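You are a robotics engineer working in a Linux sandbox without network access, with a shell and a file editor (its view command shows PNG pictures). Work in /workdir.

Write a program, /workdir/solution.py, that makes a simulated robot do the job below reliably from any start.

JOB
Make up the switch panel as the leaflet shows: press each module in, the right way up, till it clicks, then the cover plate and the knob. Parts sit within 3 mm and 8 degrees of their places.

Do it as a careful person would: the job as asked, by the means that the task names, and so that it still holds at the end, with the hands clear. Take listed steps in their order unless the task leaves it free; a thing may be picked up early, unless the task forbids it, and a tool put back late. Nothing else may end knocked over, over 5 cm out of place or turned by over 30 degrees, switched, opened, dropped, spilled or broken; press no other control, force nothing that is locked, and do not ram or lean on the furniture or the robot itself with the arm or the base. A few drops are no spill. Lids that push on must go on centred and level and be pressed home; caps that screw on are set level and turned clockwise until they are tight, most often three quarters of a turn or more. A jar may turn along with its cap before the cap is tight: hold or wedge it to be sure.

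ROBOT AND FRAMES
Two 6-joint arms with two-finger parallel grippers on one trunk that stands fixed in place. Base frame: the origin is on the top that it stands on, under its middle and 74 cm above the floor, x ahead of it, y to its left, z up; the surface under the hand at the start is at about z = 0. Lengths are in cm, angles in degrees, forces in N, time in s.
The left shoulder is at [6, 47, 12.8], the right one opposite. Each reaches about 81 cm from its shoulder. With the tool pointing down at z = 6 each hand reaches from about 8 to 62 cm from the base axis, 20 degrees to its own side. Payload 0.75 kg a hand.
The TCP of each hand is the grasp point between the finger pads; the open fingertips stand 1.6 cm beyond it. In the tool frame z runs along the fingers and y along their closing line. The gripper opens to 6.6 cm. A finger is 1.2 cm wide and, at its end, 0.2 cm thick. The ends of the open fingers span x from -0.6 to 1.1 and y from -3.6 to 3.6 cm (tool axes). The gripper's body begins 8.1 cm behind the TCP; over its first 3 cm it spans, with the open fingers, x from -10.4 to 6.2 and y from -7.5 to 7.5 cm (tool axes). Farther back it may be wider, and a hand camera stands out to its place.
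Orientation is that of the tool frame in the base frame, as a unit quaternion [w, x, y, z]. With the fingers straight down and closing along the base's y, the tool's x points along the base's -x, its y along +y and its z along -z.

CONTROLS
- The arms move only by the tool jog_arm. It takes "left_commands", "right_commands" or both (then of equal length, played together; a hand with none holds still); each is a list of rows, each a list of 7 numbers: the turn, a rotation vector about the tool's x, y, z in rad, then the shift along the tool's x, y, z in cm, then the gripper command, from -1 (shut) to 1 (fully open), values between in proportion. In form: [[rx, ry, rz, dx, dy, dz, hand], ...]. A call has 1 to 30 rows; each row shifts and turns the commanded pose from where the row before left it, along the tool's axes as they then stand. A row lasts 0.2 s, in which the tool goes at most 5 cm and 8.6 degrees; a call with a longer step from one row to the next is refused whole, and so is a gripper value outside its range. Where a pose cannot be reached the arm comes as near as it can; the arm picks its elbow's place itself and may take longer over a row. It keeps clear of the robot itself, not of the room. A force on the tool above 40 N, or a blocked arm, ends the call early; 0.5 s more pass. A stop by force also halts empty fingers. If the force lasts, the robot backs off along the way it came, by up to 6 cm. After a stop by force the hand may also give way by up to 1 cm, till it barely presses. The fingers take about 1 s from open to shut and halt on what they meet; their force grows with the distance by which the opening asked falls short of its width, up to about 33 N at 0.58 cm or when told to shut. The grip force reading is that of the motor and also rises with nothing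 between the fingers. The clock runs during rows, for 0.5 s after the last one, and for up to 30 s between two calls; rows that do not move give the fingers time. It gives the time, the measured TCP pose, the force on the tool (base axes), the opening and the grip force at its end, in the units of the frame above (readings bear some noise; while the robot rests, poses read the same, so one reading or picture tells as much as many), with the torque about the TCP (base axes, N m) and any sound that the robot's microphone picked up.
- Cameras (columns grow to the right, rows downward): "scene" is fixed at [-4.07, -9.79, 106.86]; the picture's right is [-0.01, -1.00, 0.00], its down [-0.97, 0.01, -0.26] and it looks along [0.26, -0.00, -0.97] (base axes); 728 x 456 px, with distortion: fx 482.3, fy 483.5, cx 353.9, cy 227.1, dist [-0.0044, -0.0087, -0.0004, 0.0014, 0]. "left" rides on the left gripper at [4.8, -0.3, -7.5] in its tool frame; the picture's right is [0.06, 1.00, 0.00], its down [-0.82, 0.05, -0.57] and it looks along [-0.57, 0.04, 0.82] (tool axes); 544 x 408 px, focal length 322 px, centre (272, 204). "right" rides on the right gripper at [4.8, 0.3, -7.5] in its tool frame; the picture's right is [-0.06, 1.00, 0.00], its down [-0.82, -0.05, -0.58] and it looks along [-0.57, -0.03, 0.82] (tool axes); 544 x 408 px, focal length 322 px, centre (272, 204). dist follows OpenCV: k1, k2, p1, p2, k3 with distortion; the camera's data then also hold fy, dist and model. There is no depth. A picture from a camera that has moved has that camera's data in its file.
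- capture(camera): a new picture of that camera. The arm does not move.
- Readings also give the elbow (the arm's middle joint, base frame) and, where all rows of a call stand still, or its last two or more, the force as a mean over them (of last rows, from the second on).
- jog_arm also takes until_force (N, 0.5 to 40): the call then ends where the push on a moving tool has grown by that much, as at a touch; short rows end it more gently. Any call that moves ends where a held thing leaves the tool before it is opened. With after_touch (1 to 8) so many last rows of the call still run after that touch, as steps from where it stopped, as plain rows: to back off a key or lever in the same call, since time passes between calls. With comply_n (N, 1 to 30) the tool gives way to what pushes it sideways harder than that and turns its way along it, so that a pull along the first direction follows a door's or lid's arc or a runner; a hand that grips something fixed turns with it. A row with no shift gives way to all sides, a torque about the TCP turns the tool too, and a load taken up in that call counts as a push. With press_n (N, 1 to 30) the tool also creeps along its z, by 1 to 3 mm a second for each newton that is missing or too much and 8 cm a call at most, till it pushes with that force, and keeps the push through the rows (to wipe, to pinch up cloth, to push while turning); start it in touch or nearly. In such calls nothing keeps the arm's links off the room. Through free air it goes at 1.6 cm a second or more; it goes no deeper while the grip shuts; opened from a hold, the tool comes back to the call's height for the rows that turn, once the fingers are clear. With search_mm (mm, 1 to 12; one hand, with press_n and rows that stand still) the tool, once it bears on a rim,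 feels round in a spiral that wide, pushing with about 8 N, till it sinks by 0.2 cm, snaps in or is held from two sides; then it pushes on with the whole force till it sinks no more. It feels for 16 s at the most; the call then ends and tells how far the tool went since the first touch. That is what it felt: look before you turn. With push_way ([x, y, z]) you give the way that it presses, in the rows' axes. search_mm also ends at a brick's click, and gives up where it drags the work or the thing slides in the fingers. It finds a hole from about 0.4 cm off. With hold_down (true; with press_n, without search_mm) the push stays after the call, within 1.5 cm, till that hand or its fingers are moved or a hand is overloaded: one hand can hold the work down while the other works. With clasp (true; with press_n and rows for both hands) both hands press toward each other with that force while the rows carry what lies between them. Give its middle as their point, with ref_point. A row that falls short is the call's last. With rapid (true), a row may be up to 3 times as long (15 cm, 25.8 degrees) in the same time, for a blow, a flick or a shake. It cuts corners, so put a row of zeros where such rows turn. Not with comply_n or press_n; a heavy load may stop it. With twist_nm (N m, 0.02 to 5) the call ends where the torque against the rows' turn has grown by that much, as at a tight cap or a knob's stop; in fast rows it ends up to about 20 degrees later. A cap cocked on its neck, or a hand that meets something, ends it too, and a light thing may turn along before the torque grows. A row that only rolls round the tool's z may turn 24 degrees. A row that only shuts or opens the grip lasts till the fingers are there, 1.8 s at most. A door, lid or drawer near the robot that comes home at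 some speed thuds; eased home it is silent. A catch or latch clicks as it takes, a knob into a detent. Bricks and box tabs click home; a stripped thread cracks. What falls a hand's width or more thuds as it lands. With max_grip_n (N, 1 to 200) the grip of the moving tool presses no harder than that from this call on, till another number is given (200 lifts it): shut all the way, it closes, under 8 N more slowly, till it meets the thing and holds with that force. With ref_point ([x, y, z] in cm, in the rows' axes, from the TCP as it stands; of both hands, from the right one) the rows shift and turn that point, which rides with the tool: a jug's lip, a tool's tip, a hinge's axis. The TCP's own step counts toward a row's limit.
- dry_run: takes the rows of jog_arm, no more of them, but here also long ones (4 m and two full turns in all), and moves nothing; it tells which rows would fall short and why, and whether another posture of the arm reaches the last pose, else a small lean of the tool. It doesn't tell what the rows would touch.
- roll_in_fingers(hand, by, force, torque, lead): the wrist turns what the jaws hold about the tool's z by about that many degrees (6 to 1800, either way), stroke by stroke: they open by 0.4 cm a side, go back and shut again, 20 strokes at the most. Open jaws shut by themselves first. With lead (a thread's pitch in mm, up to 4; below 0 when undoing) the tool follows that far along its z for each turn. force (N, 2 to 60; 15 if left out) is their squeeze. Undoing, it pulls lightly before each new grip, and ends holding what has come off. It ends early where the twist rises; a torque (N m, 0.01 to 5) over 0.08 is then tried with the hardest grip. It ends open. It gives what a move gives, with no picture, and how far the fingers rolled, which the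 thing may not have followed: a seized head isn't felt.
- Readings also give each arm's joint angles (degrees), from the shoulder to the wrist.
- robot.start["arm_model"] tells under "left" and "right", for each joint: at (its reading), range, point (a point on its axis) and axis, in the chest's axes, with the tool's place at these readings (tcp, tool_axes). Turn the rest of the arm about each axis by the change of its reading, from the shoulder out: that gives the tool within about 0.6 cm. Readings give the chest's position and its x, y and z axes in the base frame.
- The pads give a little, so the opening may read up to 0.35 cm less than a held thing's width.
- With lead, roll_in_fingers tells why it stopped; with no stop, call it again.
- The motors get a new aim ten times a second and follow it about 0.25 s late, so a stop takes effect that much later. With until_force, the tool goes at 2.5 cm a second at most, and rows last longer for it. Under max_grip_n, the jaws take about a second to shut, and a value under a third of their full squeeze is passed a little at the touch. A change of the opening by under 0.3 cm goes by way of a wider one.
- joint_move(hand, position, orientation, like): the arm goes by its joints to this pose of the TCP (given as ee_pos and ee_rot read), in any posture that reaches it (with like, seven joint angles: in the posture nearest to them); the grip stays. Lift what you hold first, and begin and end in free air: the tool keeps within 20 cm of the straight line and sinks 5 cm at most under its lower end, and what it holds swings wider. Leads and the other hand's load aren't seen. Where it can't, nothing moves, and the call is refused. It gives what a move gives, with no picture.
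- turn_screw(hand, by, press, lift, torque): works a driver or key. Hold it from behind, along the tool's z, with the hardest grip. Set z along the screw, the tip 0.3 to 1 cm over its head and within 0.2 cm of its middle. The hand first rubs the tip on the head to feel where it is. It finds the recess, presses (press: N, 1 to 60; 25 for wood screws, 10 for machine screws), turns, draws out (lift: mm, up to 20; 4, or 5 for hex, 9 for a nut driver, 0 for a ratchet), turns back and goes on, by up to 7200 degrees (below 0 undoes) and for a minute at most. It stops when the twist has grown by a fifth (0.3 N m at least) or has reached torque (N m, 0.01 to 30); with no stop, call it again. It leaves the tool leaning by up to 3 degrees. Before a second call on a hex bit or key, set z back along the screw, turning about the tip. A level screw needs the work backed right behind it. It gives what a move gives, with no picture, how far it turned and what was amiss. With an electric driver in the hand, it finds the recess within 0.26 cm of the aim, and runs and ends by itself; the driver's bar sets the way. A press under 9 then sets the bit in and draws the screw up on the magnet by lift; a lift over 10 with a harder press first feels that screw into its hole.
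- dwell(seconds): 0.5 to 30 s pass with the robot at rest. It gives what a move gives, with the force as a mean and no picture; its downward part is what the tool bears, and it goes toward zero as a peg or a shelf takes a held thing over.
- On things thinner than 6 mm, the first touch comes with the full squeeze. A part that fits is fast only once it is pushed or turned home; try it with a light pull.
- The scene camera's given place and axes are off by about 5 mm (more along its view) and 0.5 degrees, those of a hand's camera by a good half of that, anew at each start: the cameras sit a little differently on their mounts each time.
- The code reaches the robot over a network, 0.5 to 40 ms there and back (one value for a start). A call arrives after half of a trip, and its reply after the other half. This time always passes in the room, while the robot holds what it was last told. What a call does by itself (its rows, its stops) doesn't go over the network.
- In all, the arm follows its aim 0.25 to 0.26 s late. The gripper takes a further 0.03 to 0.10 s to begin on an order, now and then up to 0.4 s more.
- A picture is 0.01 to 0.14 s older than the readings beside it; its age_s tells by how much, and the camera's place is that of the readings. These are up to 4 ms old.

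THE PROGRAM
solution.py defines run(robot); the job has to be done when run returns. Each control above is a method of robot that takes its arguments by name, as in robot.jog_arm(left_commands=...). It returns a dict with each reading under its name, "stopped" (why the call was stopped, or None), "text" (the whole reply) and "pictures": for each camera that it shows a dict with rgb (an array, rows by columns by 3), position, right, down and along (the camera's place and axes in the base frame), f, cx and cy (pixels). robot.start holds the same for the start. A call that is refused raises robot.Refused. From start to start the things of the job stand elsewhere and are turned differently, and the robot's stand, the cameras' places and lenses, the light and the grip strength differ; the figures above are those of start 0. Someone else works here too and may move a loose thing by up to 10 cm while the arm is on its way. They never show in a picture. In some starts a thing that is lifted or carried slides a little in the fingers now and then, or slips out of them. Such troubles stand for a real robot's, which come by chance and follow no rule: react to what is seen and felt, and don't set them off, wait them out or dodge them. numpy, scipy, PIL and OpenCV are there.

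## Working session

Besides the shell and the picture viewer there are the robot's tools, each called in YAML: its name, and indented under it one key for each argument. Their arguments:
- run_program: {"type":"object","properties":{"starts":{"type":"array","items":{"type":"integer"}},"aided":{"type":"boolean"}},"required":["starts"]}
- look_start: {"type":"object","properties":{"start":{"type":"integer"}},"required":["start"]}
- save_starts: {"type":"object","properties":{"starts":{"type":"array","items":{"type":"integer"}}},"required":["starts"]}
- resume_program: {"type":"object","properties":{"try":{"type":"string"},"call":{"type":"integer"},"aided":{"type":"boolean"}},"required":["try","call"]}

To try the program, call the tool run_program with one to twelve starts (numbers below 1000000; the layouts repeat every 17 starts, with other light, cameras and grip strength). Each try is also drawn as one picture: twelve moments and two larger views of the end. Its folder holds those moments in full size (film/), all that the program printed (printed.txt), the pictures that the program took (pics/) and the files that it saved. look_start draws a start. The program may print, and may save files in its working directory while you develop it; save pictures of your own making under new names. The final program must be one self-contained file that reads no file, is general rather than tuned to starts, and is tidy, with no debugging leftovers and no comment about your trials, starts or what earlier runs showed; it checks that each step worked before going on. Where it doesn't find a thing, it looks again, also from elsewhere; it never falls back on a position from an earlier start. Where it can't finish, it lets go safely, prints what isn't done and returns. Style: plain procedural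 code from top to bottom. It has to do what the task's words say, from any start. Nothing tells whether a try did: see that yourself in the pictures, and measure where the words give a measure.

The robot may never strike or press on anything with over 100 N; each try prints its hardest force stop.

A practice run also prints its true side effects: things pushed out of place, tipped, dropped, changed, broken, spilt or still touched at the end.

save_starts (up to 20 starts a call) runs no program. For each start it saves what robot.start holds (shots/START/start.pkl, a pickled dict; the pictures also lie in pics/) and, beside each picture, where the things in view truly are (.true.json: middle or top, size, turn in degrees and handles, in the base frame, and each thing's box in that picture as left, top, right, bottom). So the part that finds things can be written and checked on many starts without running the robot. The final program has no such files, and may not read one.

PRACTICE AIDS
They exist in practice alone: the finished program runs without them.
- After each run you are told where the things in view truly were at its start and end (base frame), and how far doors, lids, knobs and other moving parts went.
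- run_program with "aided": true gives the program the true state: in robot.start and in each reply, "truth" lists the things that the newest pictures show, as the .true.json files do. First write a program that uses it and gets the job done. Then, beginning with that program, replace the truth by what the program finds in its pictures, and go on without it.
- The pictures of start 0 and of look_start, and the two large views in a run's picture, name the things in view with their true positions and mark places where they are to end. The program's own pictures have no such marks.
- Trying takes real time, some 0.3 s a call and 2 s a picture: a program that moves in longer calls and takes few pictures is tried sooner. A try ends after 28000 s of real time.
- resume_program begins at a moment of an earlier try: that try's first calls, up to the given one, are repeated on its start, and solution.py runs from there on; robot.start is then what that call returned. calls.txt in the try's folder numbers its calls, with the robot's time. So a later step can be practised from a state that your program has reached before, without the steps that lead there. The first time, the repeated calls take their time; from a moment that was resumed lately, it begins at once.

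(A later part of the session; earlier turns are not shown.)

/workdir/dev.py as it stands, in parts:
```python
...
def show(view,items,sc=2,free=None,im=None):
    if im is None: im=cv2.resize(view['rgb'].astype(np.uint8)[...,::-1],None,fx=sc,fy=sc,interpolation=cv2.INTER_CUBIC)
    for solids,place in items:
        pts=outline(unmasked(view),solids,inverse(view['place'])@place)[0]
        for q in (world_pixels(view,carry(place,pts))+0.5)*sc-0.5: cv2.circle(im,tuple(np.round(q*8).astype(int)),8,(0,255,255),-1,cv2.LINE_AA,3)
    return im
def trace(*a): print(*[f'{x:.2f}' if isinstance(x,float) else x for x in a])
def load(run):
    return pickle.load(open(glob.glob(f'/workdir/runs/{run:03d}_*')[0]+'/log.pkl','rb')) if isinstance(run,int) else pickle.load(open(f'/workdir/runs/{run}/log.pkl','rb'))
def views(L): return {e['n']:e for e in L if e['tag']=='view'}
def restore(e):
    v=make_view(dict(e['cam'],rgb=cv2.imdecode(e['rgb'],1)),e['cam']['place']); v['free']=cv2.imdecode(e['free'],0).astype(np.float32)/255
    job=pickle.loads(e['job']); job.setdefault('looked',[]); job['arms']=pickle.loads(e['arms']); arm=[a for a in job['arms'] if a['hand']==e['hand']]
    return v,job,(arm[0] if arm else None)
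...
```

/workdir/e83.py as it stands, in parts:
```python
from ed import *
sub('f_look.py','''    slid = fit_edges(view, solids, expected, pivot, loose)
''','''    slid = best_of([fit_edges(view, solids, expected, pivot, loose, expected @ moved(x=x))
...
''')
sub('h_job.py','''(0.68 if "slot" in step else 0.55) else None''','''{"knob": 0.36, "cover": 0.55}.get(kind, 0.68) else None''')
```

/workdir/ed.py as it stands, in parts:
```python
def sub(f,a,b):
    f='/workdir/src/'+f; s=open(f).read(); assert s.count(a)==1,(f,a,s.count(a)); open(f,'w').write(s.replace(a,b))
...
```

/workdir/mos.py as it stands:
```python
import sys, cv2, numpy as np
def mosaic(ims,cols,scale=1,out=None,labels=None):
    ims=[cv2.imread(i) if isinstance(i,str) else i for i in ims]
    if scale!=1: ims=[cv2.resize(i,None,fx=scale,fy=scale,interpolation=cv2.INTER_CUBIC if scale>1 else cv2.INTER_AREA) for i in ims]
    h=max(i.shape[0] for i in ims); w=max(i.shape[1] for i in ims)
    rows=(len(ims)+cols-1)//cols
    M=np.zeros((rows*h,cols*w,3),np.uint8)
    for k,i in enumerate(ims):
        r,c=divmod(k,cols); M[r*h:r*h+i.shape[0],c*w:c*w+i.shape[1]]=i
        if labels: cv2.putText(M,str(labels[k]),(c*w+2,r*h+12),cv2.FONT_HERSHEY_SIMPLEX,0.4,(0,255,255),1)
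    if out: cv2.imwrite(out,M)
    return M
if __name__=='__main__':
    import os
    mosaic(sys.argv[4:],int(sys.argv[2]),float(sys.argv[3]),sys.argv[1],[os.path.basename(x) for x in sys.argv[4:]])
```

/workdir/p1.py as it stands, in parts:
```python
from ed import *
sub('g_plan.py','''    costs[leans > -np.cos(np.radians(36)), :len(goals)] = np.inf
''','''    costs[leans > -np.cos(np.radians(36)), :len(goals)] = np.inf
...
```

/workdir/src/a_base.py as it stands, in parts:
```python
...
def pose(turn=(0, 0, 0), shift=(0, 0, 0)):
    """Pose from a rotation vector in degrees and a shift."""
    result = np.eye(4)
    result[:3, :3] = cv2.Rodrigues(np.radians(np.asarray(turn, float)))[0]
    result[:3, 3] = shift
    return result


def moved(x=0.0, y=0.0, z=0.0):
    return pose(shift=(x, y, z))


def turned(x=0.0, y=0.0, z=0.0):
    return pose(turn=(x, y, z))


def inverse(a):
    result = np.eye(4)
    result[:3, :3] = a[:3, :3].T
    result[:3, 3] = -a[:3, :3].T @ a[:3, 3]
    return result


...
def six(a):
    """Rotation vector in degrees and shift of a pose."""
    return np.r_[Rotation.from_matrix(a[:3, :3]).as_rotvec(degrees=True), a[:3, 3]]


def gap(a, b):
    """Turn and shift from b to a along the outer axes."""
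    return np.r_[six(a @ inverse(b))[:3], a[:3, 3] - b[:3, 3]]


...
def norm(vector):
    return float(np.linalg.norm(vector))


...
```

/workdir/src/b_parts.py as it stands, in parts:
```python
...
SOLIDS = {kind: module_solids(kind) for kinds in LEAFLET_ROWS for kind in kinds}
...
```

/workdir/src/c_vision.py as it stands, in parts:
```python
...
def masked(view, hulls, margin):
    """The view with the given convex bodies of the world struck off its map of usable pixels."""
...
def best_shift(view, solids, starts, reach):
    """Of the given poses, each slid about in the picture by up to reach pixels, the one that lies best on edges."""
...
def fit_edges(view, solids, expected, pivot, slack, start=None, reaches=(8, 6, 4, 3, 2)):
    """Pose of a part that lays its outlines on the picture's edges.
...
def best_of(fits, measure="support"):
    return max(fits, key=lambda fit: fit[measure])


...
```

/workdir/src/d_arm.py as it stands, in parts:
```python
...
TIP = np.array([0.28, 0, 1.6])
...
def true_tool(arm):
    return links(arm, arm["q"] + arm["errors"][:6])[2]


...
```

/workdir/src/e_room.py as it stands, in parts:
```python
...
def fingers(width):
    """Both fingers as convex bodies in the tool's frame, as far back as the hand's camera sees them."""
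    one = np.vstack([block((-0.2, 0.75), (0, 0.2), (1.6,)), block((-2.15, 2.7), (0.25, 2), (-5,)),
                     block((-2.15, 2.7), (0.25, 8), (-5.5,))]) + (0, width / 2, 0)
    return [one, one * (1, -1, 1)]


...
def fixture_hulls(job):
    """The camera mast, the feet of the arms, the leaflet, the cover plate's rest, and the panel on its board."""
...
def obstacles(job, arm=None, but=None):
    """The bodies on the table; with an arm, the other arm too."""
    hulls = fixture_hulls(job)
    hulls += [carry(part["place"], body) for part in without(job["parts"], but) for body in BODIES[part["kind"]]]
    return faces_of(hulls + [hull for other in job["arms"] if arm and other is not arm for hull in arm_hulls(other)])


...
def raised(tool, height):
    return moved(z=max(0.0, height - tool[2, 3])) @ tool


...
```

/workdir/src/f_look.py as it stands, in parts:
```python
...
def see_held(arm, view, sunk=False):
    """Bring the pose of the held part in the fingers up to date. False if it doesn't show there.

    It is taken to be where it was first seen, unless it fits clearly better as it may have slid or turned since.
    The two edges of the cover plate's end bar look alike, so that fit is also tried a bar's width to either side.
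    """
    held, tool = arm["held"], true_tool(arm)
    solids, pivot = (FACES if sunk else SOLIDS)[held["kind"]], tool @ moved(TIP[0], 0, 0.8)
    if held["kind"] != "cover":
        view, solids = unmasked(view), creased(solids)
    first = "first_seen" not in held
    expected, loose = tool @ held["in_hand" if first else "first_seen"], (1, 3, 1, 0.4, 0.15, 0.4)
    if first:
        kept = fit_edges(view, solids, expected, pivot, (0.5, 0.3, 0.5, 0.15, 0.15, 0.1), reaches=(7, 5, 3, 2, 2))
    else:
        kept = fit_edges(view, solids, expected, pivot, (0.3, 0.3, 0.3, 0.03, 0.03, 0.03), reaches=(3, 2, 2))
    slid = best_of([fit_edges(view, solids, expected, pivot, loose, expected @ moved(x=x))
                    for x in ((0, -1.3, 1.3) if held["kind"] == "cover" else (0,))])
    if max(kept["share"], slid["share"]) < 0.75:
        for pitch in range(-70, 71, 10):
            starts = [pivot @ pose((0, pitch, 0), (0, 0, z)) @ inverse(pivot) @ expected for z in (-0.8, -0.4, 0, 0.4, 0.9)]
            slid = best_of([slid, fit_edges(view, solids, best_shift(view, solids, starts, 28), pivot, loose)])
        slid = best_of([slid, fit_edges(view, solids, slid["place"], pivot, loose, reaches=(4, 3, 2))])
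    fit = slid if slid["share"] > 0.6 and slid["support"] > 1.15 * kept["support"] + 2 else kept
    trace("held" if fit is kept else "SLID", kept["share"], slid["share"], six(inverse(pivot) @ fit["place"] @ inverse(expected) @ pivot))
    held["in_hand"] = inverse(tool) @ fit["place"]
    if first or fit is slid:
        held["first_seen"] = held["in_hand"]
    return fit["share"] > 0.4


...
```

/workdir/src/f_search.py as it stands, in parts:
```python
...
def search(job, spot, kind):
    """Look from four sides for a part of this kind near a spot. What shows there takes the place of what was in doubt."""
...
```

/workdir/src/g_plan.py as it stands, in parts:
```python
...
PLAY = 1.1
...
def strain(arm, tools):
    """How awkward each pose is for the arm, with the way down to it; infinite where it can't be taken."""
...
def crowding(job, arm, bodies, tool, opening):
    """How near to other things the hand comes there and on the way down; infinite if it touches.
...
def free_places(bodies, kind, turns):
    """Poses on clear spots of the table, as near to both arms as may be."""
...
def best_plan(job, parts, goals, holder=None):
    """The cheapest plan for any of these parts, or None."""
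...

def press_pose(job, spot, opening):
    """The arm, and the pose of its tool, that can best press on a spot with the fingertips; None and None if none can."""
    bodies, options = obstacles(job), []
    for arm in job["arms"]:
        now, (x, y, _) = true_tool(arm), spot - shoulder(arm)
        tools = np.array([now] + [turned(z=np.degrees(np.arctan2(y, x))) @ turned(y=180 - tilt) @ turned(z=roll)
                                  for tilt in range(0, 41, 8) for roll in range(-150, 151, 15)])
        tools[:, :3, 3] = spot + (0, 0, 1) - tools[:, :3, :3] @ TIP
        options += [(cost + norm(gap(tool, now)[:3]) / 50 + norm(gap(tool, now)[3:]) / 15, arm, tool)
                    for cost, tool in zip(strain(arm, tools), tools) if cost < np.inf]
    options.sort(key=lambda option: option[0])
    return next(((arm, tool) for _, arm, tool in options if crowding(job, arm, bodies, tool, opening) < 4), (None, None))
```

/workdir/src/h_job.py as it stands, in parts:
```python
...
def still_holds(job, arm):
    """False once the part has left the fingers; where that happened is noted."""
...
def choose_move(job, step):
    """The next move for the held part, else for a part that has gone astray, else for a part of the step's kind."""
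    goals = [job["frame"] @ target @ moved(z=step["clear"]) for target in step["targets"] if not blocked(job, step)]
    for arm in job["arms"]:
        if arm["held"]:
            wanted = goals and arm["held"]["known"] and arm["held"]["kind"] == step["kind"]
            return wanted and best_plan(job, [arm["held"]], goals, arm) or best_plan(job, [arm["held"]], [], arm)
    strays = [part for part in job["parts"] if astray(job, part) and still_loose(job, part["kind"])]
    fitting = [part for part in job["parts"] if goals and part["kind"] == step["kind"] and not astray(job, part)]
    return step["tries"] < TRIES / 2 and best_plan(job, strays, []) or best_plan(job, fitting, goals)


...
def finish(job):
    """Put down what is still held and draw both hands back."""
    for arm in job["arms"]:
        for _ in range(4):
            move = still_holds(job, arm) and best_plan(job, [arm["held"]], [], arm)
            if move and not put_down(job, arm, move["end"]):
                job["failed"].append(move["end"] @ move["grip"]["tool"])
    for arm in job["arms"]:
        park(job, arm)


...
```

View /workdir/v/a.png

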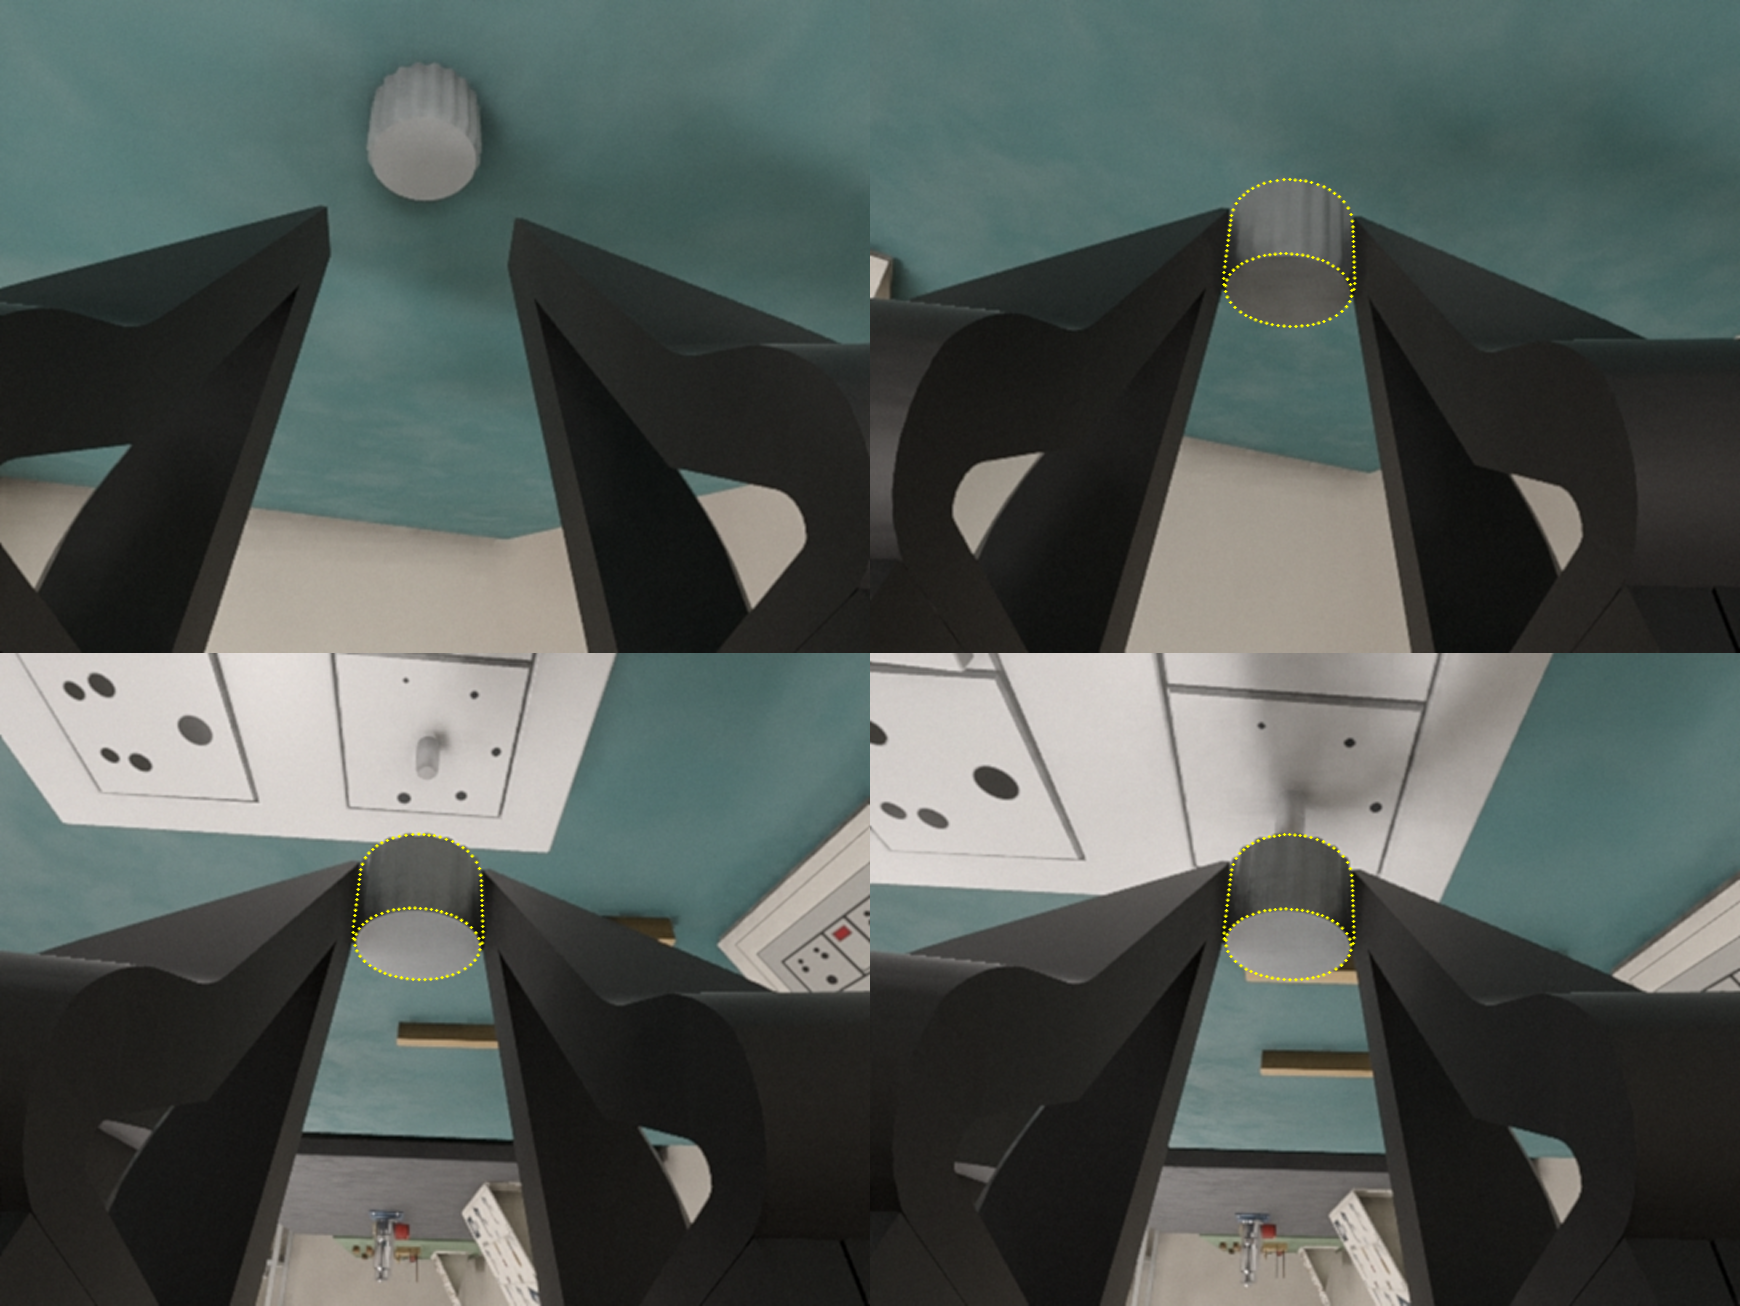

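```bash
cd /workdir; grep -h "SLID" runs/03[0-9]_*/trace.txt runs/04*/trace.txt | wc -l; python3 - <<'E'
import glob,re
for f in sorted(glob.glob('runs/03[0-9]_*/trace.txt')+glob.glob('runs/04*/trace.txt')):
    kind=''
    for l in open(f):
        if ' plan ' in l: kind=l.split()[3]
        if 'SLID' in l:
            v=[float(x) for x in re.search(r'\[(.*)\]',l).group(1).split()]
            if abs(v[1])>12 or kind=='knob': print(f.split('/')[1],kind,l.strip())
E
cat > t93.py <<'E'
exec(open("dev.py").read())
L=load("042_start7008"); V=views(L); ims=[]
v,job,arm=restore(V[680]); old=arm["held"]["in_hand"]; see_held(arm,v)
for h in (old,arm["held"]["in_hand"]): ims.append(show(v,[(SOLIDS["knob"],true_tool(arm)@h)],4)[350:950,750:1400])
mosaic(ims,2,1.0,'v/a.png')
E
python3 t93.py
```

```text
87
030_start51 knob 548  904.4 SLID 0.61 0.84 [ 0.03  2.55 -0.03  0.06 -0.01 -0.08]
030_start53 knob 551  926.7 SLID 0.45 0.82 [ 0.08  2.97  0.01  0.07 -0.01  0.05]
030_start59 plain 160  232.1 SLID 0.52 0.71 [  0.33 -15.31   0.11   0.08   0.     0.07]
030_start59 plain 268  442.0 SLID 0.10 0.61 [ 0.59 41.51  0.07  0.15  0.07 -0.24]
030_start59 plain 441  764.9 SLID 0.07 0.60 [ 0.04 37.81  0.62 -0.03 -0.12 -0.19]
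030_start67 knob 715  967.5 SLID 0.58 0.84 [ 0.05  2.49 -0.13  0.08 -0.03 -0.15]
032_start103 knob 695  934.4 SLID 0.56 0.80 [-0.05  2.96 -0.28  0.09 -0.01 -0.13]
032_start105 plain 148  274.3 SLID 0.35 0.90 [ -0.49 -15.98  -0.23  -0.05   0.     0.23]
032_start110 plain 192  275.9 SLID 0.58 0.77 [ -0.04 -12.03  -0.04   0.16  -0.    -0.02]
037_start203 knob 764 1000.1 SLID 0.61 0.82 [-0.21  2.18 -0.11  0.07 -0.04 -0.13]
038_start304 amber 327  553.3 SLID 0.40 0.94 [ -0.02 -15.93  -0.11  -0.02   0.01   0.22]
039_start319 knob 559  955.1 SLID 0.61 0.87 [-0.03 -2.61 -0.04  0.03  0.   -0.16]
039_start320 plain 147  280.2 SLID 0.22 0.76 [ -0.29 -15.7    0.03  -0.04   0.     0.18]
041_start2002 knob 544  923.2 SLID 0.47 0.82 [ 0.03 -2.18 -0.02  0.28  0.   -0.33]
041_start600006 plain 413  307.9 SLID 0.49 0.63 [  0.49 -15.04  -0.13   0.02  -0.     0.07]
042_start7008 knob 680 1174.4 SLID 0.59 0.73 [ -0.14 -54.98  -0.4    0.74   0.01  -0.59]
042_start7011 knob 599 1000.5 SLID 0.63 0.87 [-0.07  2.49 -0.18  0.08  0.01 -0.11]
SLID 0.59 0.73 [ -0.14 -54.98  -0.4    0.74   0.01  -0.59]
```

View /workdir/v/a.png

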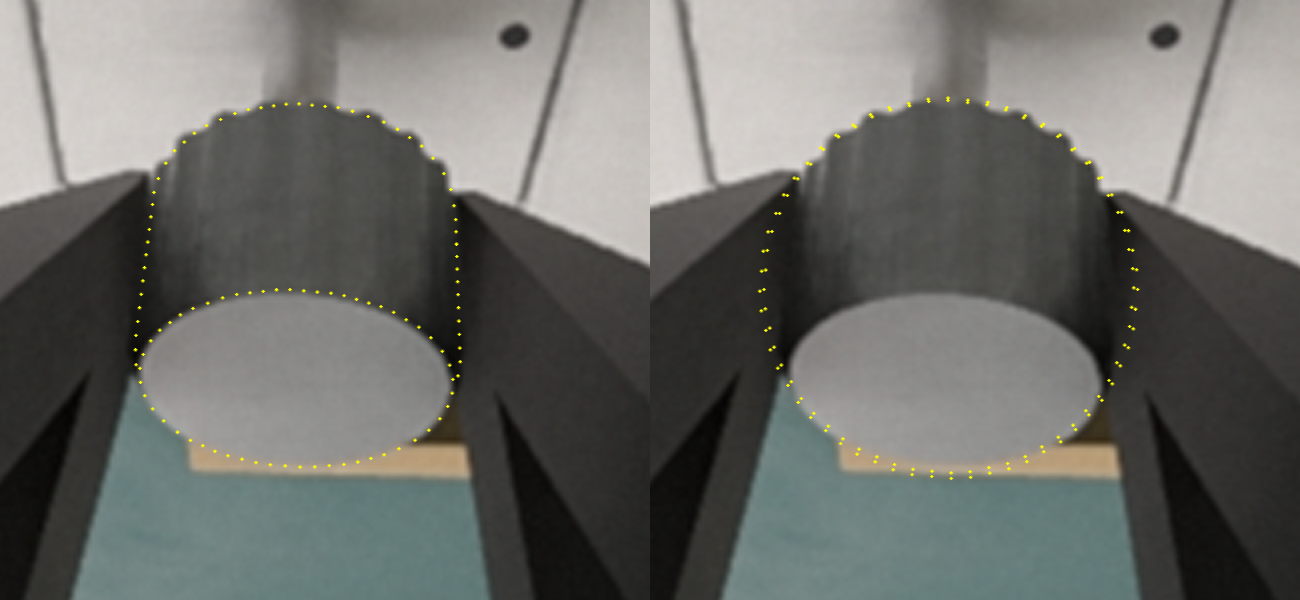

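```bash
cd /workdir; cp -r src src_042; python3 - <<'E'
from ed import *
sub('f_look.py','''    if max(kept["share"], slid["share"]) < 0.75:
        for pitch in range(-70, 71, 10):
            starts = [pivot @ pose((0, pitch, 0), (0, 0, z)) @ inverse(pivot) @ expected for z in (-0.8, -0.4, 0, 0.4, 0.9)]
            slid = best_of([slid, fit_edges(view, solids, best_shift(view, solids, starts, 28), pivot, loose)])
        slid = best_of([slid, fit_edges(view, solids, slid["place"], pivot, loose, reaches=(4, 3, 2))])
''','''    share = max(kept["share"], slid["share"])
    if share < 0.75:
        far = slid
        for pitch in range(-70, 71, 10):
            starts = [pivot @ pose((0, pitch, 0), (0, 0, z)) @ inverse(pivot) @ expected for z in (-0.8, -0.4, 0, 0.4, 0.9)]
            far = best_of([far, fit_edges(view, solids, best_shift(view, solids, starts, 28), pivot, loose)])
        far = best_of([far, fit_edges(view, solids, far["place"], pivot, loose, reaches=(4, 3, 2))])
        trace("far", slid["share"], far["share"], norm(gap(far["place"], slid["place"])[:3]))
        if far["share"] >= share + norm(gap(far["place"], slid["place"])[:3]) / 300:
            slid = far
''')
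sub('f_look.py','''    It is taken to be where it was first seen, unless it fits clearly better as it may have slid or turned since.
''','''    It is taken to be where it was first seen, unless it fits clearly better as it may have slid or turned since;
    the farther the turn, the better it has to fit.
''')
sub('g_plan.py','''def press_pose(job, spot, opening):''','''def way_down(job, arm):
    """A move that puts the held part on the table; at worst just as it hangs in the fingers. None if there is no room."""
    held, bodies = arm["held"], obstacles(job)
    move = best_plan(job, [held], [], arm)
    if move:
        return move
    grip = {"tool": inverse(held["in_hand"]), "width": held["width"]}
    hanging = [pose(six(turned(y=180 + lean) @ held["in_hand"])[:3]) for lean in (-24, 0, 24)]
    tools = [raised(place @ grip["tool"], TIP[2] + 0.2) for place in free_places(bodies, held["kind"], hanging)]
    for tool in sorted(tools, key=lambda tool: strain(arm, tool)):
        if strain(arm, tool) < np.inf and crowding(job, arm, bodies, tool, held["width"] + PLAY) < 3:
            return {"cost": np.inf, "part": held, "arm": arm, "grip": grip, "end": tool @ held["in_hand"], "goal": None}
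    return None


def press_pose(job, spot, opening):''')
sub('h_job.py','''goals, arm) or best_plan(job, [arm["held"]], [], arm)''','''goals, arm) or way_down(job, arm)''')
sub('h_job.py','''move = still_holds(job, arm) and best_plan(job, [arm["held"]], [], arm)''','''move = still_holds(job, arm) and way_down(job, arm)''')
E
cat > t94.py <<'E'
exec(open("dev.py").read())
import re,io,contextlib
for f in sorted(glob.glob('runs/03[0-9]_*/trace.txt')+glob.glob('runs/04*/trace.txt')):
    ev=[(int(l.split()[0]),l.strip()) for l in open(f) if 'SLID' in l]
    if not ev: continue
    try: V=views(load(f.split('/')[1]))
    except Exception as e: print(f,'no log'); continue
    for n,l in ev:
        if n not in V: continue
        v,job,arm=restore(V[n])
        s=io.StringIO()
        with contextlib.redirect_stdout(s): see_held(arm,v,sunk=False)
        o=s.getvalue().strip().split('\n')
        if len(o)>1: print(f.split('/')[1],arm["held"]["kind"],l[11:62],'|',o[0],'|',o[1][:58])
E
time python3 t94.py; cat resume.py
```

```text
030_start51 amber SLID 0.57 0.63 [-1.55 -6.63 -0.3   0.06  0.02 -0.57 | far 0.60 0.63 7.17 | SLID 0.57 0.63 [-1.55 -6.63 -0.3   0.06  0.02 -0.57]
030_start51 amber SLID 0.51 0.60 [-0.26 -2.88 -0.05  0.    0.01 -0.14 | far 0.60 0.60 0.69 | SLID 0.51 0.60 [-0.26 -2.88 -0.05  0.    0.01 -0.14]
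030_start51 amber SLID 0.40 0.66 [-0.2  10.28 -0.24  0.02 -0.02  0.71 | far 0.61 0.66 1.17 | SLID 0.40 0.66 [-0.2  10.28 -0.24  0.02 -0.02  0.71]
030_start52 amber SLID 0.64 0.74 [-1.14  0.64 -0.21 -0.01  0.   -0.01 | far 0.72 0.74 0.50 | SLID 0.64 0.74 [-1.14  0.64 -0.21 -0.01  0.   -0.01]
030_start57 red SLID 0.47 0.68 [ 0.09  0.43 -0.11 -0.01  0.01  0.27 | far 0.68 0.68 0.00 | SLID 0.47 0.68 [ 0.09  0.43 -0.11 -0.01  0.01  0.27]
030_start59 plain SLID 0.52 0.71 [  0.33 -15.31   0.11   0.08   0.    | far 0.69 0.71 3.97 | SLID 0.52 0.71 [  0.33 -15.31   0.11   0.08   0.     0.07]
030_start59 plain SLID 0.60 0.70 [ 0.15  7.3  -0.04 -0.12 -0.01  0.29 | far 0.64 0.70 6.49 | SLID 0.60 0.70 [ 0.15  7.3  -0.04 -0.12 -0.01  0.29]
030_start59 plain SLID 0.10 0.61 [ 0.59 41.51  0.07  0.15  0.07 -0.24 | far 0.22 0.61 47.26 | SLID 0.10 0.61 [ 0.59 41.51  0.07  0.15  0.07 -0.24]
030_start59 plain SLID 0.07 0.60 [ 0.04 37.81  0.62 -0.03 -0.12 -0.19 | far 0.11 0.60 38.49 | SLID 0.07 0.60 [ 0.04 37.81  0.62 -0.03 -0.12 -0.19]
030_start59 blank SLID 0.63 0.74 [-0.3   5.64  0.26 -0.05 -0.01 -0.1  | far 0.49 0.74 11.30 | SLID 0.63 0.74 [-0.3   5.64  0.26 -0.05 -0.01 -0.1 ]
030_start59 red  SLID 0.60 0.67 [-0.06  4.85  0.07 -0.09  0.    0.1 | far 0.62 0.67 1.97 | SLID 0.60 0.67 [-0.06  4.85  0.07 -0.09  0.    0.13]
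030_start66 red SLID 0.47 0.63 [-0.14 -0.6   0.15  0.    0.01  0.26 | far 0.63 0.63 0.00 | SLID 0.47 0.63 [-0.14 -0.6   0.15  0.    0.01  0.26]
032_start105 plain SLID 0.35 0.90 [ -0.49 -15.98  -0.23  -0.05   0.    | far 0.49 0.90 8.24 | SLID 0.35 0.90 [ -0.49 -15.98  -0.23  -0.05   0.     0.23]
032_start108 red SLID 0.57 0.67 [-0.1  -1.17 -0.08 -0.04  0.    0.03 | far 0.67 0.67 0.00 | SLID 0.57 0.67 [-0.1  -1.17 -0.08 -0.04  0.    0.03]
032_start110 plain SLID 0.58 0.77 [ -0.04 -12.03  -0.04   0.16  -0.    | far 0.74 0.77 7.12 | SLID 0.58 0.77 [ -0.04 -12.03  -0.04   0.16  -0.    -0.02]
032_start111 plain LID 0.39 0.81 [-3.48  0.39  0.94 -0.02  0.05 -0.24] | far 0.61 0.81 1.68 | SLID 0.39 0.81 [-3.48  0.39  0.94 -0.02  0.05 -0.24]
037_start100 regulator SLID 0.39 0.73 [-0.1  -7.89 -0.23 -0.03  0.04  0.16 | far 0.54 0.73 5.02 | SLID 0.39 0.73 [-0.1  -7.89 -0.23 -0.03  0.04  0.16]
037_start207 plain SLID 0.25 0.83 [-0.47  1.03  0.02  0.04  0.    0.42 | far 0.53 0.83 1.30 | SLID 0.25 0.83 [-0.47  1.03  0.02  0.04  0.    0.42]
037_start228 plain SLID 0.52 0.77 [-3.1  -2.74  0.71  0.03  0.03 -0.28 | far 0.75 0.79 1.48 | SLID 0.48 0.79 [-4.78 -3.28 -0.04  0.02  0.04 -0.29]
037_start228 plain SLID 0.21 0.72 [ 1.85 11.42 -1.75 -0.03 -0.04 -0.22 | far 0.29 0.72 8.96 | SLID 0.23 0.72 [ 2.96 11.28 -1.49  0.01 -0.05 -0.27]
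037_start228 plain SLID 0.51 0.76 [-0.06  3.32 -0.19  0.01  0.01 -0.08 | far 0.57 0.80 6.23 | SLID 0.54 0.80 [ 0.08  6.8  -0.29  0.09  0.01 -0.08]
037_start259 plain SLID 0.16 0.80 [ 0.16 -0.53  0.01  0.11  0.01  0.68 | far 0.32 0.80 5.66 | SLID 0.16 0.80 [ 0.16 -0.53  0.01  0.11  0.01  0.68]
037_start259 red SLID 0.28 0.79 [ 0.01 -2.23 -0.09  0.04 -0.01  0.48 | far 0.55 0.79 3.15 | SLID 0.28 0.79 [ 0.01 -2.23 -0.09  0.04 -0.01  0.48]
038_start302 plain SLID 0.64 0.74 [-0.17  1.54  0.2   0.01 -0.   -0.01 | far 0.67 0.68 0.04 | SLID 0.59 0.68 [-0.18  1.55  0.2   0.01 -0.   -0.01]
038_start304 amber SLID 0.40 0.94 [ -0.02 -15.93  -0.11  -0.02   0.01  | far 0.58 0.94 8.07 | SLID 0.40 0.94 [ -0.02 -15.93  -0.11  -0.02   0.01   0.22]
039_start314 plain SLID 0.58 0.69 [-0.2   6.31  0.32 -0.01 -0.    0.14 | far 0.59 0.69 6.08 | SLID 0.58 0.69 [-0.2   6.31  0.32 -0.01 -0.    0.14]
039_start320 plain SLID 0.22 0.76 [ -0.29 -15.7    0.03  -0.04   0.    | far 0.29 0.76 12.44 | SLID 0.22 0.76 [ -0.29 -15.7    0.03  -0.04   0.     0.18]
039_start320 plain SLID 0.40 0.79 [ 0.96  7.59 -0.16  0.01 -0.01 -0.11 | far 0.61 0.75 3.93 | SLID 0.38 0.75 [ 0.98  8.37 -0.1   0.04 -0.02 -0.14]
041_start30003 red SLID 0.55 0.65 [ 0.31 -1.75  0.02 -0.07 -0.01  0.08 | far 0.65 0.65 0.00 | SLID 0.55 0.65 [ 0.31 -1.75  0.02 -0.07 -0.01  0.08]
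041_start348 plain SLID 0.57 0.71 [ 0.15 -8.25 -0.2   0.03  0.01  0.03 | far 0.71 0.71 0.00 | SLID 0.57 0.71 [ 0.15 -8.25 -0.2   0.03  0.01  0.03]
041_start600006 plain SLID 0.49 0.63 [  0.49 -15.04  -0.13   0.02  -0.    | far 0.61 0.63 8.27 | SLID 0.49 0.61 [ 0.49 -6.77  0.05 -0.02  0.01  0.08]
042_start316 plain SLID 0.22 0.93 [-0.49  0.27 -0.31  0.08  0.01  0.44 | far 0.60 0.93 3.11 | SLID 0.22 0.93 [-0.49  0.27 -0.31  0.08  0.01  0.44]
042_start316 red SLID 0.73 0.84 [ 0.35  3.59 -0.12  0.    0.    0.08 | far 0.73 0.84 2.78 | SLID 0.73 0.84 [ 0.35  3.59 -0.12  0.    0.    0.08]
042_start316 red SLID 0.70 0.76 [-0.03  0.6   0.07  0.01  0.    0.03 | far 0.69 0.73 4.05 | held 0.70 0.73 [ 0.02 -0.11  0.07 -0.01 -0.   -0.02]
042_start7008 red SLID 0.42 0.84 [ 0.35 -7.3  -0.21  0.04 -0.03  0.47 | far 0.52 0.84 7.72 | SLID 0.42 0.84 [ 0.35 -7.3  -0.21  0.04 -0.03  0.47]
042_start7008 knob SLID 0.59 0.73 [ -0.14 -54.98  -0.4    0.74   0.01  | far 0.72 0.73 55.59 | held 0.59 0.72 [ 0.06  0.33 -0.05 -0.01  0.03 -0.01]
042_start7009 socket SLID 0.21 0.96 [ 0.09  9.08 -0.12  0.02  0.02 -0.18 | far 0.38 0.90 7.87 | SLID 0.22 0.90 [-0.01  9.2  -0.18  0.02  0.02 -0.19]
042_start7016 amber SLID 0.62 0.72 [ 0.31  2.38  0.41  0.02 -0.01 -0.03 | far 0.72 0.72 0.00 | SLID 0.62 0.72 [ 0.31  2.38  0.41  0.02 -0.01 -0.03]
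import sys,pickle,base64,subprocess
run,n=sys.argv[1],int(sys.argv[2]); subprocess.run(['bash','build.sh'])
e=[e for e in pickle.load(open(f'runs/{run}/log.pkl','rb')) if e['tag']=='view' and e['n']==n][0]
blob=base64.b64encode(pickle.dumps((e['job'],e['arms']))).decode()
open('solution.py','a').write(f'''
import base64
_steps=list_steps
def begin(robot):
    j,a=_pickle.loads(base64.b64decode("{blob}")); job=_pickle.loads(j); job["robot"]=robot; job.setdefault("fell",None); job.setdefault("searched",[]); job["looked"]=[]; job["arms"]=_pickle.loads(a)
    for arm in job["arms"]: arm["robot"]=robot; arm["sounds"]=job["sounds"]
    _STATE["job"]=job; _STATE["n"]={n}
    for arm in job["arms"]: send(arm,[arm["aim"]])
    return job
def list_steps(job):
    return [dict(s, done=bool("slot" in s and s["slot"]["home"] or s["kind"]=="cover" and job["cover_home"])) for s in _steps(job)]
'''+(open(sys.argv[3]).read() if len(sys.argv)>3 else ''))
real	0m27.005s
user	0m22.871s
sys	0m1.363s
```

```bash
cd /workdir; python3 - <<'E'
from ed import *
sub('f_look.py','''        if far["share"] >= share + norm(gap(far["place"], slid["place"])[:3]) / 300:''','''        if far["share"] >= share + (norm(gap(far["place"], slid["place"])[:3]) / 100) ** 2:''')
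E
cat > x1.py <<'E'
_b=begin
def begin(robot):
    job=_b(robot); held=job["arms"][0]["held"]; P=moved(TIP[0],0,0.8)
    held["in_hand"]=held["first_seen"]=P@pose((-0.14,-54.98,-0.4),(0.74,0.01,-0.59))@inverse(P)@held["in_hand"]
    return job
E
python3 resume.py 042_start7008 680 x1.py
```

```text
2189 solution.py
```

resume_program:
  try: "042_start7008"
  call: 680

```text
start 7008: the program ran to its end; ended at 1250 s after 45 calls; force stops 0; side effects: none; picture: runs/043_start7008/film.png
truly, at the start (base frame, cm): plain rocker module middle [17.4, 8.0, 1.7], turned 1.0 degrees; plain rocker module middle [24.3, -25.3, 1.7], turned 111.0 degrees; plain rocker module middle [32.6, 24.7, 1.7], turned 92.0 degrees; plain rocker module middle [39.5, 16.2, 1.7], turned 83.0 degrees; red-lit rocker module middle [11.7, -20.6, 1.8], turned -166.0 degrees; blank module middle [22.9, 32.2, 1.5], turned 18.0 degrees; fan regulator module middle [42.6, 5.9, 2.1], turned 106.0 degrees; black charger module middle [21.9, 21.0, 1.5], turned -97.0 degrees; red-lit rocker module middle [6.7, 10.8, 1.8], turned 65.0 degrees; socket module middle [31.2, 13.7, 1.5], turned -96.0 degrees; red-lit rocker module middle [28.5, -49.8, 1.8], turned 25.0 degrees; socket module middle [42.0, 26.1, 1.5], turned 158.0 degrees; grey regulator knob middle [29.7, 29.2, 0.8], turned 107.0 degrees; white cover plate middle [37.6, -33.4, 2.0], turned -88.0 degrees; leaflet middle [60.3, -7.1, 13.3], turned -95.0 degrees; beech plate rest middle [37.6, -33.4, 0.8], turned -88.0 degrees
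truly, at the end (base frame, cm): plain rocker module middle [31.2, -1.6, 4.7], turned -90.0 degrees; plain rocker module middle [31.2, 0.6, 4.7], turned -90.0 degrees; plain rocker module middle [31.2, 2.9, 4.7], turned -90.0 degrees; plain rocker module middle [31.2, -3.9, 4.7], turned -90.0 degrees; red-lit rocker module middle [31.2, -6.1, 4.8], turned -90.0 degrees; blank module middle [31.2, -8.4, 4.5], turned -90.0 degrees; fan regulator module middle [31.1, -11.8, 5.1], turned -90.0 degrees; black charger module middle [23.9, 2.9, 4.5], turned -90.0 degrees; amber lamp module middle [23.9, 0.6, 4.7], turned -90.0 degrees; red-lit rocker module middle [23.9, -8.4, 4.8], turned -90.0 degrees; socket module middle [23.8, -5.0, 4.5], turned -90.0 degrees; red-lit rocker module middle [23.9, -1.6, 4.8], turned -90.0 degrees; socket module middle [23.9, -11.8, 4.5], turned -89.0 degrees; grey regulator knob middle [31.1, -11.8, 6.9], turned 87.0 degrees; white cover plate middle [27.5, -5.0, 5.6], turned 90.0 degrees; beech plate rest middle [37.6, -33.4, 0.8], turned -88.0 degrees
wall 50 cpu 3 sim 1250 calls 725
```

```bash
cd /workdir; cp tidy_040.py solution.py; cut -c1-170 runs/043_start7008/trace.txt; echo; grep -A22 "553 .*LOOK FURTHER" runs/042_start7010/trace.txt | cut -c1-260
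```

```text
 682 1175.9 STEP knob
 682 1175.9 plan knob inf left held 2.36 [-7.82 29.71 28.92  0.57  0.31  0.76] [12.4  -0.    0.82] None
 685 1183.5 far 0.53 0.78 57.67
 685 1183.5 held 0.51 0.53 [-0.02 -0.06 -0.02  0.01 -0.01  0.02]
 691 1193.6 plan knob 5.00 right [12.21  0.01] 2.36 [ 0.   -0.    0.    0.28  0.    1.9 ] [ 31.14 -11.71   6.72] 3
 694 1205.0 track knob 0.94 [-0.04  0.05 -4.    0.01 -0.   -0.04]
 696 1207.3 track knob 0.78 [-0.03  0.08  2.    0.02  0.   -0.02]
 697 1209.3 grasp [-0.   -0.   -0.06]
 698 1210.4 width 2.26 2.36
 700 1213.4 held 0.75 0.78 [ 0.01  0.28 -0.    0.   -0.03 -0.05]
 700 1213.4 plan knob 5.01 right held 2.36 [ 0.01 -0.28 -0.    0.23  0.03  1.79] [ 31.14 -11.71   6.72] 3
 702 1216.0 held 0.75 0.83 [ 0.03  0.29  0.01  0.   -0.    0.  ]
 702 1216.0 panel 0.83 [ 0.11 -0.27  0.06  0.02 -0.03 -0.01]
 702 1216.0 miss [-0.96  0.92  0.09 -0.07 -0.04  4.01]
 708 1225.9 held 0.70 0.80 [ 0.04  0.18  0.01 -0.    0.    0.  ]
 708 1225.9 panel 0.76 [ 0.08  0.01  0.05 -0.02 -0.   -0.03]
 708 1225.9 miss [ 0.19 -0.63 -0.42  0.02 -0.06 -0.  ]
 710 1228.0 held 0.70 0.81 [ 0.01  0.17  0.01 -0.    0.   -0.  ]
 710 1228.0 panel 0.75 [ 0.05  0.03 -0.01 -0.03 -0.01 -0.04]
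 710 1228.0 miss [ 0.42 -0.53 -3.34 -0.    0.    0.01]
 712 1230.3 held 0.61 0.78 [-0.02  0.14  0.01 -0.01  0.01  0.  ]
 712 1230.3 panel 0.77 [ 0.09  0.23 -0.68 -0.01 -0.02 -0.03]
 712 1230.3 lowered [ 0.06 -0.03  0.47  0.04 -0.02  0.47] [-0.15 -0.64 -2.65]
 716 1235.0 panel 0.86 [ 0.28 -0.01 -0.02 -0.03 -0.02  0.  ]
 716 1235.0 lies 0.71 [ 0.63  0.57 -0.    0.02 -0.03  0.09]
 720 1241.5 extra jog_arm {'heard': 'snap'}
 720 1241.5 press 8 [-0.08  0.03 -0.09]
 724 1245.4 panel 0.85 [ 0.25 -0.05 -0.03  0.01 -0.05 -0.02]
 724 1245.4 lies 0.79 [-0.18  1.83 -0.    0.04 -0.01 -0.12]

 553  841.5 LOOK FURTHER red survey 0
 555  845.4 cover 0.41 1.00 [  0.    -0.   -88.41  34.92 -47.04   1.6 ]
 555  845.4 parts [('cover', 35.0, -47.0), ('knob', 26.0, 26.0), ('socket', 53.0, 7.0), ('knob', -5.0, 17.0)]
 555  845.4 LOOK FURTHER red look_at [26.29 26.36  0.78]
 557  849.4 LOOK FURTHER red look_at [52.83  7.46  1.68]
 559  856.0 LOOK FURTHER red look_at [-5.29 16.51  0.81]
 563  867.5 LOOK FURTHER red survey 45
 566  874.8 cover 0.10 1.00 [  0.    -0.   -88.1   34.93 -47.05   1.6 ]
 566  874.8 parts [('cover', 35.0, -47.0), ('knob', 27.0, 26.0), ('socket', 53.0, 7.0), ('knob', -5.0, 16.0)]
 566  874.8 LOOK FURTHER red survey -45
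 569  886.6 cover 0.55 1.00 [  0.01  -0.01 -88.31  34.94 -47.05   1.6 ]
 569  886.6 parts [('cover', 35.0, -47.0), ('knob', 27.0, 26.0), ('socket', 53.0, 7.0), ('knob', -5.0, 16.0)]
 569  886.6 LOOK FURTHER red unseen [ 16.  -15.    1.5] 537
 572  897.6 LOOK FURTHER red unseen [ 16.  -21.    1.5] 520
 574  899.0 LOOK FURTHER red unseen [16.  -9.   1.5] 504
 576  900.8 LOOK FURTHER red unseen [ 43.  -15.    1.5] 494
 578  903.7 LOOK FURTHER red unseen [16.  -3.   1.5] 484
 580  906.7 LOOK FURTHER red unseen [43.  -3.   1.5] 469
 582  909.5 LOOK FURTHER red unseen [ 28.  -36.    1.5] 456
 584  913.4 LOOK FURTHER red unseen [ 34.  -36.    1.5] 447
 586  914.8 LOOK FURTHER red unseen [ 25.  -39.    1.5] 441
 588  916.6 LOOK FURTHER red unseen [ 43.  -33.    1.5] 429
 590  919.0 LOOK FURTHER red unseen [ 40.  -36.    1.5] 422
```

```bash
cd /workdir; grep -n "parts \[" runs/042_start7010/trace.txt | cut -c1-420; grep "LOOK FURTHER" runs/042_start7010/trace.txt | tail -3;  grep -A8 "LOOK FURTHER" runs/042_start7010/trace.txt | tail -9 | cut -c1-200; cat > t95.py <<'E'
exec(open("dev.py").read())
L=load("042_start7010"); V=views(L); ims=[]
ns=[n for n in V if V[n]['hand'] is None]; print(ns)
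for n in (ns[1],555,566,569):
    v,job,arm=restore(V[n])
    table=masked(v,fixture_hulls(job),2)
    im=show(v,[(SOLIDS[p["kind"]],p["place"]) for p in job["parts"]],1.3)
    fr=cv2.resize(table["free"],im.shape[1::-1]); im[...,2]=np.where(fr<0.5,np.minimum(255,im[...,2].astype(int)+50),im[...,2]); ims.append(im)
mosaic(ims,2,1.0,'v/a.png')
E
python3 t95.py
```

```text
20:  41  102.4 parts [('cover', 35.0, -47.0), ('knob', -5.0, 16.0), ('regulator', 41.0, -5.0), ('socket', 31.0, 5.0), ('socket', 53.0, 7.0), ('plain', 11.0, -8.0), ('red', 17.0, -30.0), ('plain', 41.0, 7.0), ('blank', 15.0, 7.0), ('amber', 18.0, -37.0), ('red', 13.0, 1.0), ('plain', 11.0, -26.0), ('plain', 28.0, 13.0), ('knob', 26.0, 26.0)]
439: 555  845.4 parts [('cover', 35.0, -47.0), ('knob', 26.0, 26.0), ('socket', 53.0, 7.0), ('knob', -5.0, 17.0)]
445: 566  874.8 parts [('cover', 35.0, -47.0), ('knob', 27.0, 26.0), ('socket', 53.0, 7.0), ('knob', -5.0, 16.0)]
448: 569  886.6 parts [('cover', 35.0, -47.0), ('knob', 27.0, 26.0), ('socket', 53.0, 7.0), ('knob', -5.0, 16.0)]
 602  943.4 LOOK FURTHER red unseen [-2.  -6.   1.5] 372
 606  956.1 LOOK FURTHER red unseen [  4.  -36.    1.5] 364
 608  960.6 LOOK FURTHER red unseen [ 25.  -48.    1.5] 357
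 608  960.6 LOOK FURTHER red unseen [ 25.  -48.    1.5] 357
 612  969.8 dry right hand would fall short: row 7, 8 (row 7: the arm would meet the robot's body; short by 1.1 cm and 0.0 degrees; no clear posture reaches the last 
 613  969.8 dry right hand would fall short: row 8, 9 (row 8: the arm would meet the robot's body; short by 1.4 cm and 0.0 degrees; no clear posture reaches the last 
 614  969.8 dry right hand would fall short: row 7, 8 (row 7: the arm would meet the robot's body; short by 0.8 cm and 0.0 degrees; no clear posture reaches the last 
 615  969.8 dry right hand would fall short: row 4, 5 (row 4: the arm would meet the robot's body; short by 2.0 cm and 0.0 degrees; no clear posture reaches the last 
 616  969.8 dry right hand would fall short: row 4, 5 (row 4: the arm would meet the robot's body; short by 1.6 cm and 0.0 degrees; no clear posture reaches the last 
 617  969.8 dry right hand would fall short: row 7, 8 (row 7: the arm would meet the robot's body; short by 0.5 cm and 0.0 degrees; no clear posture reaches the last 
 618  969.8 dry right hand would fall short: row 4, 5 (row 4: the arm would meet the robot's body; short by 0.9 cm and 0.0 degrees; no clear posture reaches the last 
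 619  969.8 dry right hand would fall short: row 7, 8 (row 7: the arm would meet the robot's body; short by 0.6 cm and 0.0 degrees; no clear posture reaches the last 
[3, 6, 41, 555, 566, 569]Traceback (most recent call last):
  File "/workdir/t95.py", line 6, in <module>
    table=masked(v,fixture_hulls(job),2)
                   ~~~~~~~~~~~~~^^^^^
  File "/workdir/src/e_room.py", line 46, in fixture_hulls
    hulls.append(carry(job["leaflet"], np.vstack([block((-21.5, 21.5), (-0.5, 19.8), (0,)),
                       ~~~^^^^^^^^^^^
KeyError: 'leaflet'
```

View /workdir/v/a.png

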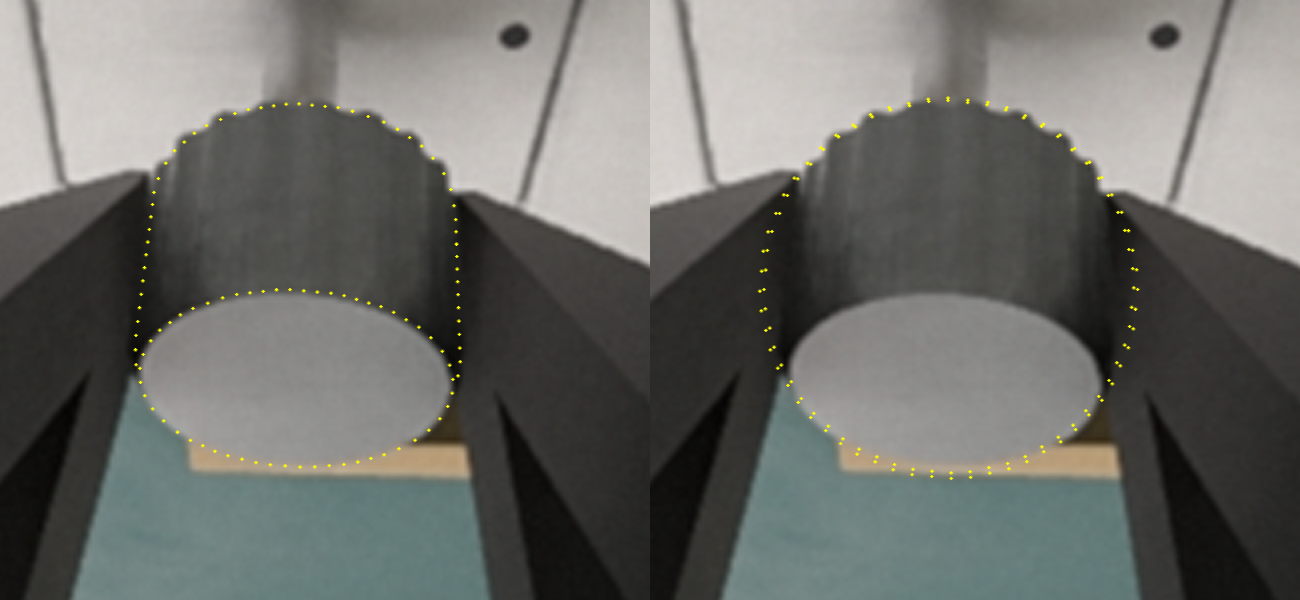

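```bash
cd /workdir; sed -i 's/ns\[1\],555/41,555/' t95.py; python3 t95.py
```

```text
[3, 6, 41, 555, 566, 569]
```

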